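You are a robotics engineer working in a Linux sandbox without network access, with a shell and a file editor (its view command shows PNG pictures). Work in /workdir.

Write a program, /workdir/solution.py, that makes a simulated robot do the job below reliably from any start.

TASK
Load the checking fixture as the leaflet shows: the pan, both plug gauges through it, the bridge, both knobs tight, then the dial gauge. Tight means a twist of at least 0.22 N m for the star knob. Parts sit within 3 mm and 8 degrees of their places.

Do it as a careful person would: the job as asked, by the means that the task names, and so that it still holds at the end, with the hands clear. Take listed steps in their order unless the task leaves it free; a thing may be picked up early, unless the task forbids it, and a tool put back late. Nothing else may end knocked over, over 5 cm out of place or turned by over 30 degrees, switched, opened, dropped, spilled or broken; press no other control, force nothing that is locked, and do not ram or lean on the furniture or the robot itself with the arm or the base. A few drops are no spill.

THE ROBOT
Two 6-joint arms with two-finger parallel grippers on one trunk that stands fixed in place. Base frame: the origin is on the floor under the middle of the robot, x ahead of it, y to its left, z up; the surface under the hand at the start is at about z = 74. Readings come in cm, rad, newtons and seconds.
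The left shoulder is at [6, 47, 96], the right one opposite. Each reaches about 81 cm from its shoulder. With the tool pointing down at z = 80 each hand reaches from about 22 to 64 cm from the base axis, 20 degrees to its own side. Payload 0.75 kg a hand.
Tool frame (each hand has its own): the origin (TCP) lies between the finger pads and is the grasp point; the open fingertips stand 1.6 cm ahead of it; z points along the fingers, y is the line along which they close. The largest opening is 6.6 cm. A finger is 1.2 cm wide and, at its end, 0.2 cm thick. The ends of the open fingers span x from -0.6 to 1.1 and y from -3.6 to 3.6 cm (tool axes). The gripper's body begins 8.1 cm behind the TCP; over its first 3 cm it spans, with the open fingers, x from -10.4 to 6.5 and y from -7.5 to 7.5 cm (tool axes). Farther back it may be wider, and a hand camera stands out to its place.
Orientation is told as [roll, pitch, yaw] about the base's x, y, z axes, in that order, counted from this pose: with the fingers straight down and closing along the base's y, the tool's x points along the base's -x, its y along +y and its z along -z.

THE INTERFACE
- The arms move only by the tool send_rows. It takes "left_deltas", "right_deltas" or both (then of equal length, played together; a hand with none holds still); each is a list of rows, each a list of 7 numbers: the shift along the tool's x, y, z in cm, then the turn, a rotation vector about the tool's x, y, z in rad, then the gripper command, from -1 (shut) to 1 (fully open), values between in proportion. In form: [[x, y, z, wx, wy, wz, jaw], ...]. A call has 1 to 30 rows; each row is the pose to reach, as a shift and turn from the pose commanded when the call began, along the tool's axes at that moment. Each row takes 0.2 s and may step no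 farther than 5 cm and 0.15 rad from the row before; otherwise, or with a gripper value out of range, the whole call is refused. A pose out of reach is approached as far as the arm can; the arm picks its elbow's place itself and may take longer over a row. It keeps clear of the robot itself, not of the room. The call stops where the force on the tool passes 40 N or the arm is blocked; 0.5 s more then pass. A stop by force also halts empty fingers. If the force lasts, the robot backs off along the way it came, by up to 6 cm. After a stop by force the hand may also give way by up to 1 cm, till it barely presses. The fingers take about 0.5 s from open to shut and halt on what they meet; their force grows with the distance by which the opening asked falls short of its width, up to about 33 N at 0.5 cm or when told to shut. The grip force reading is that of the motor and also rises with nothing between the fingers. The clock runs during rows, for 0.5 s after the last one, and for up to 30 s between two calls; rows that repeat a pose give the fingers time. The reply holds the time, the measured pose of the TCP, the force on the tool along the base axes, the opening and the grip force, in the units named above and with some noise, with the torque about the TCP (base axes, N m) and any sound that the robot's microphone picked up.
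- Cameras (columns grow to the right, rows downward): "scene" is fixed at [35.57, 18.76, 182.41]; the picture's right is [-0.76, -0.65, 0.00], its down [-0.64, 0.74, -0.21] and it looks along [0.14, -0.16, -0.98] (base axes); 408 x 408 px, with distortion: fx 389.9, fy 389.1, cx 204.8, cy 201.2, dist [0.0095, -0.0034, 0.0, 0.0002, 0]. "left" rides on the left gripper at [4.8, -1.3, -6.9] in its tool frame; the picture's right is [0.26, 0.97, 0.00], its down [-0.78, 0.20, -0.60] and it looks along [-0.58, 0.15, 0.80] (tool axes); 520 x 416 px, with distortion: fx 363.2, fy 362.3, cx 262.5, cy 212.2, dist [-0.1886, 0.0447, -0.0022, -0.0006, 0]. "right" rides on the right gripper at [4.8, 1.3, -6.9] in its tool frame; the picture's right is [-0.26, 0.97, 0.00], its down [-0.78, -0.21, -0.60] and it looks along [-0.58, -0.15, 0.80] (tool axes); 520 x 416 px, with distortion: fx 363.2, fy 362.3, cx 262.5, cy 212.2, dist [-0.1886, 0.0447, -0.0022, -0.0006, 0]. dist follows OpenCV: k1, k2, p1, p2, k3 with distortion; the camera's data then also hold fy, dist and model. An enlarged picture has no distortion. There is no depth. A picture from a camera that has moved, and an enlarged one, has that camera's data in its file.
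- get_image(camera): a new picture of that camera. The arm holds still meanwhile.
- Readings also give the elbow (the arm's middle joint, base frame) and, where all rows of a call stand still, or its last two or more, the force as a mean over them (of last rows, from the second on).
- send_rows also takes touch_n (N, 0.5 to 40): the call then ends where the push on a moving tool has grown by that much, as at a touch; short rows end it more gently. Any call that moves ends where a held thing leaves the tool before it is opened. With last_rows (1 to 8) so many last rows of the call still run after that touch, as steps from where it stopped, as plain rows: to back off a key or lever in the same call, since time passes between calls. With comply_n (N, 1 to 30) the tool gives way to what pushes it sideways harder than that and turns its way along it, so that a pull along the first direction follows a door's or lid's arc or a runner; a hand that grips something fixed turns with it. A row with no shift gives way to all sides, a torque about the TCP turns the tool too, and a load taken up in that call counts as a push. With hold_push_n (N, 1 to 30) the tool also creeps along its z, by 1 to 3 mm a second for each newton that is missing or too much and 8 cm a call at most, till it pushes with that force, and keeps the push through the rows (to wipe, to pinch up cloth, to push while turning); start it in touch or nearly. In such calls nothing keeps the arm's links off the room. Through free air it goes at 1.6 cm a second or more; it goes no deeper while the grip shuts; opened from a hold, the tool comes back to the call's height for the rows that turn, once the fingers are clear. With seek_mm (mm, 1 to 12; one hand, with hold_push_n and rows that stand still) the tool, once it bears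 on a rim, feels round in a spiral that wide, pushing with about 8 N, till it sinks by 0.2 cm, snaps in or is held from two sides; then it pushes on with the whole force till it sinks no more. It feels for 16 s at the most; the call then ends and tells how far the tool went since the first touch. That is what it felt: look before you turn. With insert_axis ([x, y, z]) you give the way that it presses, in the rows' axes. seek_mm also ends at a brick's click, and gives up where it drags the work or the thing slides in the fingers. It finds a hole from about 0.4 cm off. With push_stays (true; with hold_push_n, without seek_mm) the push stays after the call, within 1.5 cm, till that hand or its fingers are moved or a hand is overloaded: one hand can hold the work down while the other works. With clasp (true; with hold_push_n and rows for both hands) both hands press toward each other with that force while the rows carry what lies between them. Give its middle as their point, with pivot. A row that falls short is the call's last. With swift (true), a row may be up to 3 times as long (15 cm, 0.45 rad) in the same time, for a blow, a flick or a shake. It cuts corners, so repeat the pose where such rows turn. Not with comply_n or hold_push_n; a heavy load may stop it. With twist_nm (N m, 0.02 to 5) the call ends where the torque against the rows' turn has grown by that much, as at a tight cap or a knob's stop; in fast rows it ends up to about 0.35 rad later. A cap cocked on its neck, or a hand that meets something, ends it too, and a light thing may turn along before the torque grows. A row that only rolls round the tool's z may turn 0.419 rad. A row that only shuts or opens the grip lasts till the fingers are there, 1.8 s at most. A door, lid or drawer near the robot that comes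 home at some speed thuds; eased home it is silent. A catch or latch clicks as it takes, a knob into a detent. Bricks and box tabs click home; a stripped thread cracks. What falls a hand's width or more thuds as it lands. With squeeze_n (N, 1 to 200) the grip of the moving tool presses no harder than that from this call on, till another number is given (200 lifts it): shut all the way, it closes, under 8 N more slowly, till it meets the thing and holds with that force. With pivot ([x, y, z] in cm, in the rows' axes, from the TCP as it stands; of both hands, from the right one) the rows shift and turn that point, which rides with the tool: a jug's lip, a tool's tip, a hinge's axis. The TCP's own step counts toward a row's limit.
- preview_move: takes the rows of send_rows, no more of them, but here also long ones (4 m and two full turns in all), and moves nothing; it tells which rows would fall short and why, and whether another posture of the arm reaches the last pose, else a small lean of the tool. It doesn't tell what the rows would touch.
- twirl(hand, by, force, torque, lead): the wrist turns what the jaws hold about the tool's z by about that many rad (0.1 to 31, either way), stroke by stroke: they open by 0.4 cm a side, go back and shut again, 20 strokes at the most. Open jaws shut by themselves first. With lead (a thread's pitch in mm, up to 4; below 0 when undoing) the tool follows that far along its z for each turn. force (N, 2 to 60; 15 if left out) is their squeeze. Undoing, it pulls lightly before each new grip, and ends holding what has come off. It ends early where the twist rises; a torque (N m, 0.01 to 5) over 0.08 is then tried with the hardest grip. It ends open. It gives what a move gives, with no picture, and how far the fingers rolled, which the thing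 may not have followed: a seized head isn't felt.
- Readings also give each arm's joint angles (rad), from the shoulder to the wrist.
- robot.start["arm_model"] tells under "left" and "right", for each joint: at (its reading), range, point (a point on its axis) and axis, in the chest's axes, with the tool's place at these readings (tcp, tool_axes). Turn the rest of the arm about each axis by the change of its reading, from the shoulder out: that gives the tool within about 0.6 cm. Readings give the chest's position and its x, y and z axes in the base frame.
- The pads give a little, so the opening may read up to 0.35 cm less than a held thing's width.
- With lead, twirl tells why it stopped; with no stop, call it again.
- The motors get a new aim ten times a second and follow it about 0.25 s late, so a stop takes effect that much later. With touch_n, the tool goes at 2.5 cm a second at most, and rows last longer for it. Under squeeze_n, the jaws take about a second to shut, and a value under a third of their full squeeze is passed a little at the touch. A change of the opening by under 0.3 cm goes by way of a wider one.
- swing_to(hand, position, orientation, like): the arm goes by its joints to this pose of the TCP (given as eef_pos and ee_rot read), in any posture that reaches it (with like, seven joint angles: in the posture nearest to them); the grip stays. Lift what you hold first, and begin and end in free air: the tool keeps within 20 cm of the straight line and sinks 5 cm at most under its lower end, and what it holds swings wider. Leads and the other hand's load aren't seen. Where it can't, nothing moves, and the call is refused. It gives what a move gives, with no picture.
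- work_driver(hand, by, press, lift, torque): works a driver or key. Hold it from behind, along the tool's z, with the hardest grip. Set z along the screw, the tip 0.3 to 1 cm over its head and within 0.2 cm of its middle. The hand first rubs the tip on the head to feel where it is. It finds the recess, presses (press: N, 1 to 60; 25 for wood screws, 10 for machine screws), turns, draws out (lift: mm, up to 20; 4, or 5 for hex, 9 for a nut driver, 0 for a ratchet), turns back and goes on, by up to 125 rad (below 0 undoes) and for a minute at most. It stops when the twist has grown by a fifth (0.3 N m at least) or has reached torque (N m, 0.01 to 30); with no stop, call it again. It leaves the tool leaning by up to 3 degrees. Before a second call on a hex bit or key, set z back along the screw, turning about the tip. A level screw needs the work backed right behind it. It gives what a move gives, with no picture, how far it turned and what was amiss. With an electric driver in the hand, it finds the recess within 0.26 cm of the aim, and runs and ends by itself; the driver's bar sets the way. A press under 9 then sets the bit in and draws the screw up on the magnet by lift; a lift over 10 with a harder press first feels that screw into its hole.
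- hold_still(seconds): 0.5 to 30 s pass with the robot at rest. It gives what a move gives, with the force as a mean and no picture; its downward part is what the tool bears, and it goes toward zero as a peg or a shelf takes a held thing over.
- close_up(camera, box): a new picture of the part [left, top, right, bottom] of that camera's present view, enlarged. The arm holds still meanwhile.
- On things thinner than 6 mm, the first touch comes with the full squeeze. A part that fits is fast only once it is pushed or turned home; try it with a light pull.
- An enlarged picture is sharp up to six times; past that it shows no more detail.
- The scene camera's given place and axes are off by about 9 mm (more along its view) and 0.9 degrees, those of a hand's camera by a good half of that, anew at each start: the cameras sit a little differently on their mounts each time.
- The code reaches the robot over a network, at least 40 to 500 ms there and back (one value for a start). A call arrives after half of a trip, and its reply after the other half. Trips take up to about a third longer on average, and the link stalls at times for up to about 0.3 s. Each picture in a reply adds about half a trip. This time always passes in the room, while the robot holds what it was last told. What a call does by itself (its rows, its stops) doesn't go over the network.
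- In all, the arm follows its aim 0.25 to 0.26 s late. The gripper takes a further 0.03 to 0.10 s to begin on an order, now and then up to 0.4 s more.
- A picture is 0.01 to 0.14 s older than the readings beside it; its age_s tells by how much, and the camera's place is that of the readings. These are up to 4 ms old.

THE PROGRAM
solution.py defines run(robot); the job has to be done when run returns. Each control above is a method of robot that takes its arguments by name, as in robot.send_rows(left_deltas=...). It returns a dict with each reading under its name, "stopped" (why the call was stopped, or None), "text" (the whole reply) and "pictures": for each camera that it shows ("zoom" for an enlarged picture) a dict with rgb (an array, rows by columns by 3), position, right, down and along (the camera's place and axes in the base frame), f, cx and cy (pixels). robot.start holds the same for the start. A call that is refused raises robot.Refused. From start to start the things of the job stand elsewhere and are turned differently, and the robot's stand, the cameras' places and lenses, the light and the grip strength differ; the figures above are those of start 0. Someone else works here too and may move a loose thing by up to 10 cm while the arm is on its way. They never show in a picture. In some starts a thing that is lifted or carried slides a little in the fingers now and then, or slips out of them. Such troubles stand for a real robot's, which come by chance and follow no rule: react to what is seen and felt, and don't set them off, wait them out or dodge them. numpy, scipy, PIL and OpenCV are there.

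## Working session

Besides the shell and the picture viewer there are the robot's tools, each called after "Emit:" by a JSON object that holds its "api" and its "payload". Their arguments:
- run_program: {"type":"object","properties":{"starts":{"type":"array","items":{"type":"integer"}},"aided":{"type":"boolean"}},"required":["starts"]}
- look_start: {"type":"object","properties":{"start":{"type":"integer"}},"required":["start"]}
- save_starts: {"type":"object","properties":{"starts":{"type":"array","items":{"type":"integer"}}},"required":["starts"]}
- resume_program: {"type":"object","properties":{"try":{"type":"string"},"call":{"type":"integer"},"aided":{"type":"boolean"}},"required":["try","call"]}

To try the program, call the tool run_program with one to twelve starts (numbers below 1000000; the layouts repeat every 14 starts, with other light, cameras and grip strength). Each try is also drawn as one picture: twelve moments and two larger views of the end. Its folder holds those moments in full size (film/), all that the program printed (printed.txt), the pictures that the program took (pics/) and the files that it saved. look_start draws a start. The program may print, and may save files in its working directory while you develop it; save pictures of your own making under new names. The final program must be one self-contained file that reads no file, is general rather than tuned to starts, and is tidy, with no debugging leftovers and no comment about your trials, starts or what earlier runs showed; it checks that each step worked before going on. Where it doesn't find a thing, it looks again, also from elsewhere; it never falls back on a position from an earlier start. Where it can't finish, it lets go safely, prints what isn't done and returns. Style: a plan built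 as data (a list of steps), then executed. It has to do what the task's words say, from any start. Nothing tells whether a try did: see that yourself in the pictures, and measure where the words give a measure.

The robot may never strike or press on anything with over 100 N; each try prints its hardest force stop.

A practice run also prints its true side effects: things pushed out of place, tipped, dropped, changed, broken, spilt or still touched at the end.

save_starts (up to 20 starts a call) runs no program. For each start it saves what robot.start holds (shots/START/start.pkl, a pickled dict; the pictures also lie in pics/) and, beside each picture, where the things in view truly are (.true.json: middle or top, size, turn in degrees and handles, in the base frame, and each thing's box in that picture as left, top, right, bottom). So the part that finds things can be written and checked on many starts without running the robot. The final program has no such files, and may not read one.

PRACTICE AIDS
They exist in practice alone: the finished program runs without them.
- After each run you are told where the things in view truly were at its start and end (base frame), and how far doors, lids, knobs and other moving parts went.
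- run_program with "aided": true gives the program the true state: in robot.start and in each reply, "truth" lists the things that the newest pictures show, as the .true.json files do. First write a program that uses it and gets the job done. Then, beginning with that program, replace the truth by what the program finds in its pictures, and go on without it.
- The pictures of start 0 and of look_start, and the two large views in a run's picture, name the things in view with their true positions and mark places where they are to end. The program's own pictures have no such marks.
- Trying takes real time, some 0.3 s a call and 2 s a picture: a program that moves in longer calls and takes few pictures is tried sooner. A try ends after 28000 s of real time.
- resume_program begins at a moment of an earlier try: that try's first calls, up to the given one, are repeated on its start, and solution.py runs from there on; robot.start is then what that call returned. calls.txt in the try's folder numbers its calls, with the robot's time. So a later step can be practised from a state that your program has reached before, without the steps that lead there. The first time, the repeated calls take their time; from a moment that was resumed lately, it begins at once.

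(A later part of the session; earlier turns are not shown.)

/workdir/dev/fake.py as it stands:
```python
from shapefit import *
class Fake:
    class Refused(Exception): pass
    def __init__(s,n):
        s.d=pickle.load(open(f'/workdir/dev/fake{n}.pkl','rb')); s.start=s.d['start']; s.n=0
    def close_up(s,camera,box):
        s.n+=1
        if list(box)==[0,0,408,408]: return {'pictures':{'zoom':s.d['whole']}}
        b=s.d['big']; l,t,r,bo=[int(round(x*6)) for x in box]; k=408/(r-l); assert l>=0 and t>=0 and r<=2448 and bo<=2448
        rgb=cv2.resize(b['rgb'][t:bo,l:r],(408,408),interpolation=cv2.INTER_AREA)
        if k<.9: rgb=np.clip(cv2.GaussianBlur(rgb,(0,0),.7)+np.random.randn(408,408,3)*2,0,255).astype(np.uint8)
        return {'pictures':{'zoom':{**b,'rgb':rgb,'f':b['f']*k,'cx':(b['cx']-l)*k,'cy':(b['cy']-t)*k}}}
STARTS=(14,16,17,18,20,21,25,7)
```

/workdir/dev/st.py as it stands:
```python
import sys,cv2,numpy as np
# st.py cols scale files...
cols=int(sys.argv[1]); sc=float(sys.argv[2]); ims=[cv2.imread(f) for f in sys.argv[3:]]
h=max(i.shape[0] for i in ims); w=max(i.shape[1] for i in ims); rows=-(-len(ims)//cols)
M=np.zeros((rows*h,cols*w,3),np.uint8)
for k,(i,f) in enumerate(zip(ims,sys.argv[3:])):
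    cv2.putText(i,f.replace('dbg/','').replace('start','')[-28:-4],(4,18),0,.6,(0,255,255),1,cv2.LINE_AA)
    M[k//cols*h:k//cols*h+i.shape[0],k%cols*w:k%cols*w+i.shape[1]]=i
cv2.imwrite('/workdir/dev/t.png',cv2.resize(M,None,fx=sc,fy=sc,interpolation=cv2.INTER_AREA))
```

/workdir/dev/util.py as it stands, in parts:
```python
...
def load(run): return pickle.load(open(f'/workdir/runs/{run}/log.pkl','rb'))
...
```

```bash
cd /workdir && for s in 20 11; do echo == $s; grep -E "press|twirl|before|TROUBLE" runs/012_start$s/log.txt | grep -v "hold nothing"| cut -c1-250; done; grep "  P " runs/012_start18/calls_dev.txt | cut -c6-80; cd dev; python3 st.py 4 0.8 ../runs/012_start18/dbg/020[24]_*.jpg ../runs/012_start1/dbg/020[13]_*.jpg ../runs/012_start11/dbg/*_before.jpg $(ls ../runs/012_start11/dbg/*_twirl.jpg | tail -n 6 | sed -n '1p;4p;6p')
```

```text
== 20
[131 206s] press 31 calls; above -0.11 off [-0.72  0.08 -1.09] [ 0.24 -0.13 -0.02] F [-3.4, 2.6, 1.4]
[288 381s] press 118 calls; above 0.14 off [-0.11 -0.21  1.44] [-0.04  0.51  1.11] F [-2.6, -2.9, 7.2]
[290 382s] before [([52.0, -11.6, 82.9], -22.0, 0), ([68.2, -20.0, 75.0], -88.0, 0)] pad [ -0.05 -10.72   8.02] lean 9.686728757312121 [ 0.13 -0.15  0.04] 2.93
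[291 389s]   ! twirl None ['fingers rolled: 2.007', 'strokes: 2']
[292 389s] twirl [([52.0, -11.6, 82.9], -137.0, 0), ([68.2, -20.0, 75.0], -88.0, 0)] pad [ -0.38 -10.26   7.7 ] lean 9.429201219968306 [ 0.19 -0.16  0.  ] 4.53
[293 442s]   ! twirl the grip shut on nothing ['fingers rolled: 1.588', 'strokes: 3', 'stopped: the grip shut on nothing']
[294 442s] twirl [([52.0, -11.6, 82.9], 134.0, 0), ([68.2, -20.0, 75.0], -88.0, 0)] pad [ -0.11 -10.7    7.22] lean 9.39833803167736 [-0.16  0.08  0.07] 3.62
[296 444s] twirl [([52.0, -11.6, 82.9], 135.0, 0), ([68.2, -20.0, 75.0], -88.0, 0)] pad [ -0.11 -10.71   7.22] lean 9.271817850503172 [-0.24 -0.08  0.05] 3.6
[298 447s] twirl [([52.0, -11.6, 82.9], 135.0, 0), ([68.2, -20.0, 75.0], -88.0, 0)] pad [ -0.12 -10.72   7.23] lean 9.212607632226334 [-0.18 -0.05  0.06] 3.59
[300 449s] twirl [([52.0, -11.6, 82.9], 135.0, 0), ([68.2, -20.0, 75.0], -88.0, 0)] pad [ -0.12 -10.72   7.24] lean 9.02881560800575 [-0.26 -0.02  0.06] 3.58
[302 451s] twirl [([52.0, -11.6, 82.9], 135.0, 0), ([68.2, -20.0, 75.0], -88.0, 0)] pad [ -0.12 -10.72   7.24] lean 8.906088418365044 [-0.26 -0.04  0.07] 3.58
== 11
[107 190s] press 12 calls; above -0.39 off [-0.33 -0.15 -3.93] [-0.23  0.86  0.03] F [-7.4, -5.7, 2.5]
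[191 284s] press 48 calls; above 0.64 off [0.34 0.   6.39] [0.44 1.15 3.15] F [8.9, 0.5, 7.5]
[193 285s] before [([52.0, -31.6, 82.9], 123.0, 0), ([41.2, -33.4, 75.0], -148.0, 0)] pad [  0.06 -10.58   9.25] lean 0.3260837227640309 [0.16 0.09 0.05] 3.24
[194 292s]   ! twirl None ['fingers rolled: 2.007', 'strokes: 2']
[195 292s] twirl [([52.0, -31.6, 82.9], 11.0, 0), ([41.2, -33.4, 75.0], -148.0, 0)] pad [ -0.67 -10.11   8.73] lean 2.0560633939722317 [-0.03  0.04  0.  ] 5.04
[196 365s]   ! twirl None ['fingers rolled: 4.067', 'strokes: 5']
[197 365s] twirl [([52.0, -31.6, 82.8], 144.0, 0), ([41.2, -33.4, 75.0], -148.0, 0)] pad [  0.3  -10.47   8.18] lean 3.9248842443821492 [0.01 0.02 0.02] 6.6
[198 432s]   ! twirl None ['fingers rolled: 6.091', 'strokes: 7']
[199 432s] twirl [([52.0, -31.6, 82.7], 158.0, 0), ([41.2, -33.4, 75.0], -148.0, 0)] pad [  0.12 -10.24   8.29] lean 4.461645164054806 [-0.01 -0.04  0.02] 4.83
[200 494s]   ! twirl None ['fingers rolled: 6.58', 'strokes: 7']
[201 494s] twirl [([52.0, -31.6, 82.6], 152.0, 0), ([41.2, -33.4, 75.0], -148.0, 0)] pad [  0.09 -10.45   8.22] lean 4.7510226567509015 [ 0.02  0.09 -0.03] 4.86
[202 560s]   ! twirl None ['fingers rolled: 11.38', 'strokes: 7']
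[203 560s] twirl [([52.0, -31.6, 82.4], -134.0, 0), ([41.2, -33.4, 75.0], -148.0, 0)] pad [  0.17 -10.3    7.62] lean 4.975795819352421 [ 0.    0.15 -0.03] 4.86
[204 605s]   ! twirl the arm has no room for the strokes ['fingers rolled: 1.03', 'strokes: 4', 'stopped: the arm has no room for the strokes']
[205 605s] twirl [([52.0, -31.6, 82.3], 129.0, 0), ([41.2, -33.4, 75.0], -148.0, 0)] pad [  0.46 -10.34   7.78] lean 4.369086647030502 [-0.31 -0.27  0.06] 3.03
P 105 [-0.62  0.89 23.12] [-0.35 -0.61 -0.08] Fz -0.6
P 106 [-0.57  0.91 21.87] [-0.46 -0.58 -0.18] Fz 0.4
P 107 [ 0.21  0.85 20.51] [-0.54 -0.92 -0.16] Fz 0.9
P 108 [ 0.15  0.81 20.14] [-0.53 -0.9  -0.17] Fz -0.4
P 109 [-0.62  0.55 18.18] [-0.63 -0.62 -0.19] Fz 0.1
P 110 [-0.15  0.17 16.87] [-0.64 -0.63 -0.19] Fz -0.4
P 111 [-0.27  0.02 15.8 ] [-0.73 -0.78 -0.3 ] Fz 0.1
P 112 [-0.47  0.03 15.41] [-0.72 -0.73 -0.29] Fz -0.7
P 113 [-0.52  0.03 14.19] [-0.74 -0.57 -0.13] Fz -0.1
P 114 [-0.11  0.21 12.64] [-0.64 -0.71 -0.16] Fz 0.3
P 115 [ 0.43 -0.14 12.35] [-0.77 -0.84 -0.07] Fz 1.0
P 116 [ 0.43 -0.23 11.73] [-0.87 -0.87 -0.04] Fz 1.7
P 117 [-0.1   0.22  9.94] [-0.74 -0.63 -0.  ] Fz -0.9
P 118 [-0.15  0.17  9.94] [-0.71 -0.67 -0.04] Fz -0.3
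P 119 [ 0.38 -0.19  9.87] [-0.82 -0.85 -0.08] Fz 1.4
P 120 [-0.5   0.28  6.97] [-0.71 -0.66 -0.13] Fz 0.3
P 121 [ 0.4  -0.63  7.62] [-0.76 -0.73 -0.06] Fz 0.0
P 122 [-0.02 -0.21  6.21] [-0.55 -0.64 -0.11] Fz -0.1
P 123 [-0.4   0.86  3.22] [-0.37 -0.48  0.1 ] Fz 0.1
P 124 [0.09 0.49 3.23] [-0.43 -0.65  0.05] Fz 0.0
P 125 [-0.26  0.08  0.65] [-0.43 -0.5  -0.07] Fz 0.0
P 126 [-0.32 -0.13 -0.2 ] [-0.46 -0.61 -0.22] Fz 1.3
P 127 [-0.3   0.26 -1.07] [-0.4  -0.56 -0.23] Fz 0.8
P 128 [-0.1   0.22 -1.44] [-0.4  -0.6  -0.17] Fz 1.3
P 168 [ 2.2   1.75 22.69] [ 0.85 -0.82  0.19] Fz 1.2
P 169 [ 2.13  1.53 22.57] [ 0.82 -0.79  0.06] Fz -0.7
P 170 [ 2.39  1.83 22.44] [ 0.88 -0.84 -0.03] Fz 2.3
P 171 [ 1.59  0.8  18.73] [ 0.58 -0.48 -0.05] Fz -1.6
P 172 [ 1.77  1.23 17.47] [ 0.55 -0.42 -0.04] Fz -1.2
P 173 [ 1.29  0.79 14.26] [ 0.46 -0.31 -0.03] Fz 2.3
P 174 [ 1.24  0.74 13.26] [ 0.44 -0.3  -0.03] Fz 0.5
P 175 [ 1.29  0.8  13.27] [ 0.45 -0.31 -0.03] Fz 0.5
P 176 [-0.31 -0.46  9.35] [ 0.21 -0.02 -0.05] Fz -1.1
P 177 [0.85 0.43 9.67] [ 0.42 -0.26 -0.06] Fz 0.0
P 178 [0.81 0.3  9.61] [ 0.31 -0.11  0.14] Fz -0.4
P 179 [0.85 0.37 8.41] [ 0.2   0.02 -0.1 ] Fz 0.2
P 180 [0.35 0.06 6.84] [ 0.09  0.29 -0.09] Fz 4.4
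P 181 [0.26 0.07 6.72] [ 0.06  0.35 -0.09] Fz 2.3
P 182 [0.52 0.25 6.66] [ 0.08  0.32 -0.09] Fz 12.5
P 183 [0.22 0.14 6.71] [0.07 0.36 0.14] Fz 4.4
P 184 [0.24 0.14 6.82] [-0.05  0.5   1.41] Fz 3.9
P 185 [0.19 0.09 6.72] [-0.07  0.54 -0.27] Fz 4.1
P 186 [0.36 0.2  6.59] [-0.01  0.44 -2.09] Fz 13.7
P 187 [0.16 0.09 6.65] [-0.01  0.46 -3.3 ] Fz 8.8
P 188 [0.09 0.12 6.71] [ 0.17  0.33 -1.99] Fz 4.7
P 189 [0.27 0.17 6.66] [0.17 0.31 0.88] Fz 6.3
P 190 [0.22 0.15 6.7 ] [0.06 0.36 3.13] Fz 2.7
P 191 [0.41 0.24 6.6 ] [0.04 0.34 3.56] Fz 11.7
P 192 [0.24 0.04 6.61] [-0.11  0.4   2.99] Fz 5.8
P 193 [0.33 0.17 6.6 ] [-0.08  0.39 -1.54] Fz 7.9
P 194 [ 0.13 -0.01  6.61] [-0.21  0.56 -4.64] Fz 4.4
P 195 [0.14 0.03 6.63] [-0.2   0.54 -5.44] Fz 4.7
P 196 [0.17 0.06 6.55] [-0.36  0.53 -1.98] Fz 8.7
P 197 [0.46 0.13 6.44] [-0.33  0.49  1.84] Fz 14.5
P 198 [0.17 0.34 6.4 ] [-0.01  0.69  4.29] Fz 7.3
P 199 [0.18 0.39 6.35] [0.07 0.81 4.9 ] Fz 10.0
P 200 [0.16 0.29 6.32] [0.04 0.69 2.48] Fz 11.0
```

View /workdir/dev/t.png

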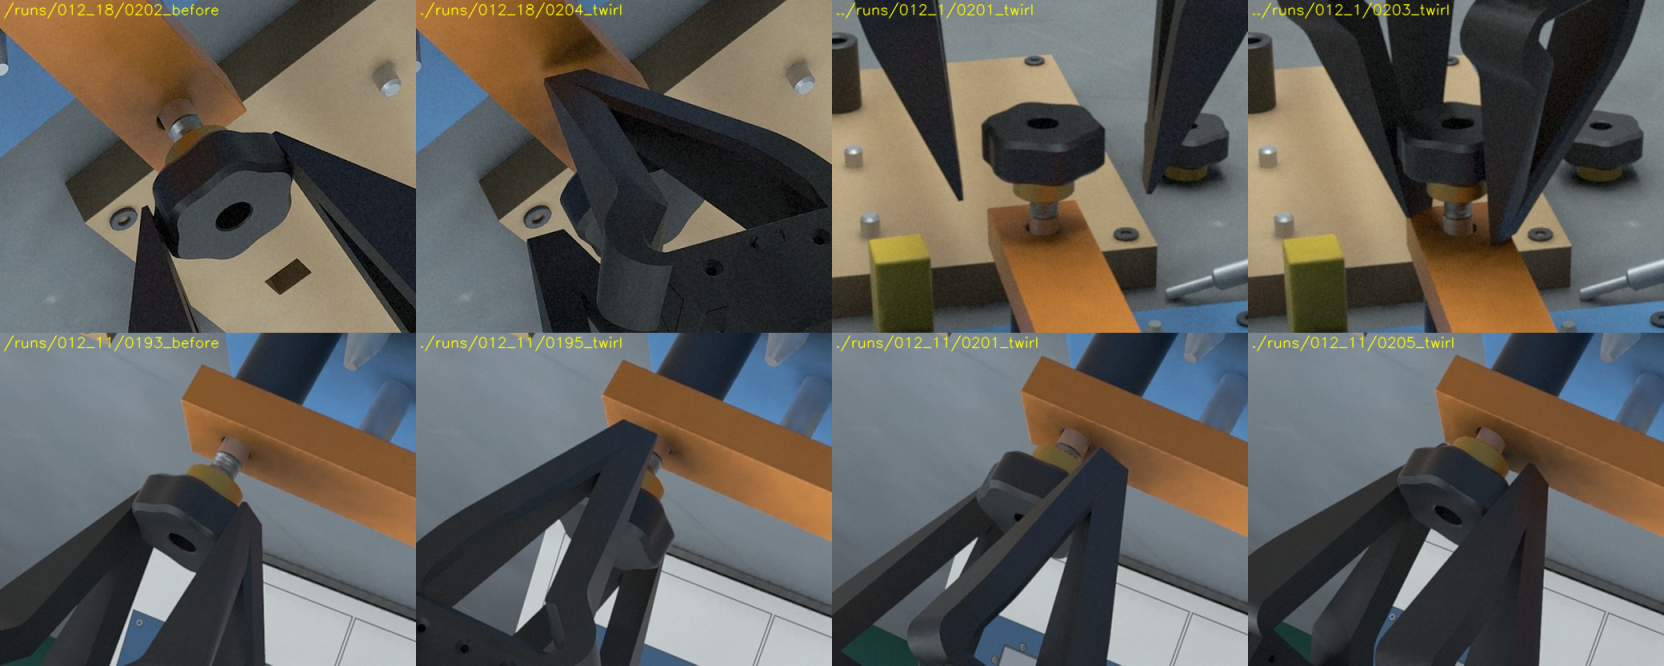

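```bash
cd /workdir && python3 - <<'E'
import json,glob
for n in range(14):
    T={}
    for f in glob.glob(f'shots/{n}/pics/*.true.json'):
        for t in json.load(open(f))['things']: T[t['name'],tuple(t['centre'])]=t
    print(n,' | '.join(f"{k[0].split()[-1][:3] if 'plug' not in k[0] and 'dial' not in k[0] else k[0][:3]} {k[1][0]:.0f},{k[1][1]:.0f},{k[1][2]-74:.1f} y{t['yaw']:.0f}"+(f" t{t['tilt']}" if t['tilt'] else '') for k,t in sorted(T.items())))
E
cat dev/t_plan.py; cd dev; python3 st.py 2 1.5 ../shots/7/pics/000_scene.png ../shots/0/pics/000_scene.png
```

```text
0 bri 62,34,0.6 y80 | pan 38,20,1.4 y51 | dia 59,-28,3.7 y121 t90 | rou 38,-17,2.2 y-150 | squ 72,-21,2.2 y-119 | kno 48,-32,1.0 y-22 | kno 49,-17,1.0 y-9
1 bri 55,34,0.6 y-162 | pan 45,21,1.4 y-18 | dia 44,-18,1.3 y-105 t67 | rou 41,4,2.2 y-67 | squ 56,-16,2.2 y92 | kno 43,-29,1.0 y146 | kno 52,-27,2.6 y-158
2 bri 61,30,0.6 y7 | pan 36,15,1.4 y77 | dia 56,-25,2.1 y-41 t48 | rou 43,-28,2.2 y-104 | squ 39,-35,2.2 y-29 | kno 51,-34,2.6 y4 | kno 61,-42,1.6 y94 t90
3 bri 46,14,0.6 y-177 | pan 37,27,1.4 y137 | dia 45,-21,2.3 y-162 t42 | rou 63,-28,2.2 y139 | squ 34,-35,2.2 y-138 | kno 50,-35,2.6 y90 | kno 63,-44,1.0 y54
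4 bri 58,29,0.6 y-84 | pan 44,24,1.4 y67 | dia 42,-15,1.3 y-35 t67 | rou 36,3,2.2 y-119 | squ 45,-30,2.2 y-124 | kno 62,-0,1.2 y-82 t45 | kno 62,-33,1.0 y-145
5 bri 65,9,0.6 y84 | pan 48,24,1.4 y60 | dia 40,-24,1.3 y134 t67 | rou 63,-33,0.9 y95 t90 | squ 67,-25,2.2 y-20 | kno 47,-45,1.2 y-7 t45 | kno 53,-34,2.6 y133
6 bri 59,34,0.6 y-105 | pan 44,25,1.4 y85 | dia 59,-27,2.1 y75 t90 | rou 34,-26,2.2 y-8 | squ 38,-14,2.2 y-46 | kno 66,-32,1.0 y-87 | kno 68,-20,1.0 y-88
7 
8 bri 64,38,0.6 y-39 | pan 44,32,1.4 y100 | dia 38,-31,1.3 y-171 t67 | rou 47,-16,2.2 y-116 | squ 64,-30,2.2 y85 | kno 51,-32,2.6 y-155 | kno 62,-22,1.0 y-42
9 bri 62,36,0.6 y-86 | pan 43,24,1.4 y73 | dia 38,-7,3.0 y-109 t180 | rou 36,2,2.2 y-125 | squ 66,-30,2.2 y75 | kno 47,-40,1.2 y-73 t45 | kno 64,10,1.0 y-102
10 bri 65,28,0.6 y-35 | pan 34,30,1.4 y57 | dia 65,-33,1.3 y-114 t67 | rou 36,-28,2.2 y-164 | squ 50,-18,2.2 y149 | kno 40,-18,1.0 y89 | kno 62,-19,1.0 y-6
11 bri 43,-4,0.6 y9 | pan 37,15,1.4 y-4 | dia 46,-44,2.1 y-91 t48 | rou 39,-21,2.2 y65 | squ 64,-24,2.2 y2 | kno 41,-33,1.0 y-148 | kno 48,-54,2.6 y90
12 bri 56,33,0.6 y-101 | pan 41,26,1.4 y-45 | dia 61,-10,2.3 y-92 t42 | rou 39,-1,2.2 y74 | squ 42,-32,2.2 y-96 | kno 42,-13,1.0 y124 | kno 59,-44,1.0 y-127
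13 bri 64,40,0.6 y59 | pan 44,27,1.4 y112 | dia 58,-35,2.1 y-117 t48 | rou 47,9,2.2 y146 | squ 42,-5,2.2 y8 | kno 60,-24,2.6 y-73 | kno 69,-33,1.0 y-87
from fake import *
import time
def seats(F):
    return [(PAN,F@pose(p=(0,0,BUSH_TOP))),(ROUND_PLUG,F@pose(p=(*ROUND_AT,2.18))),(SQUARE_PLUG,F@pose(p=(*SQUARE_AT,2.18))),(BRIDGE,F@pose(p=(0,0,6))),(KNOB,F@pose(p=(0,10.6,7.2))),(KNOB,F@pose(p=(0,-10.6,7.2))),(DIAL,F@pose(p=(0,0,3.42)))]
for s in ([int(a) for a in sys.argv[1:]] or STARTS):
    R=Fake(s); t=time.time(); c=Cell(R); c.park=lambda a:None; c.find_fixture(); 
    print(s,'missing',[k.name for k in c.missing()],f'{time.time()-t:.0f}s pics',R.n)
    true={14:(58.5,4),25:(53,-21)}.get(s)
    if true:
        for a in c.arms: a.base=pose(p=(*(c.fixture.pose[:2,3]-true),0))
    done=[]
    for k,seat in seats(c.fixture.pose):
        ps=[p for p in c.things if p.kind is k and p not in done]
        if not ps: continue
        p=ps[0]; t=time.time(); r=Route(c,p,seat); t1=time.time(); r.first(); tot,ch=r.easiest()
        def d(x):
            T=r.tool(x); G=r.grips[x[3]]
            return f'{HANDS[x[1]][0]}@{x[0]}({T[0,3]:.0f},{T[1,3]:.0f}) lean{np.degrees(np.arccos(-T[2,2])):.0f} a{np.degrees(np.arccos(-G[2,2])):.0f} o{r.openings[x]-r.widths[x[3]]:.1f} c{r.costs[x]:.1f}'
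        print(f'  {k.name[:6]} {tot:.1f} [{t1-t:.1f}+{time.time()-t1:.1f}s n{len(r.openings)}]',' > '.join(map(d,ch)))
        p.local=seat; done.append(p)
```

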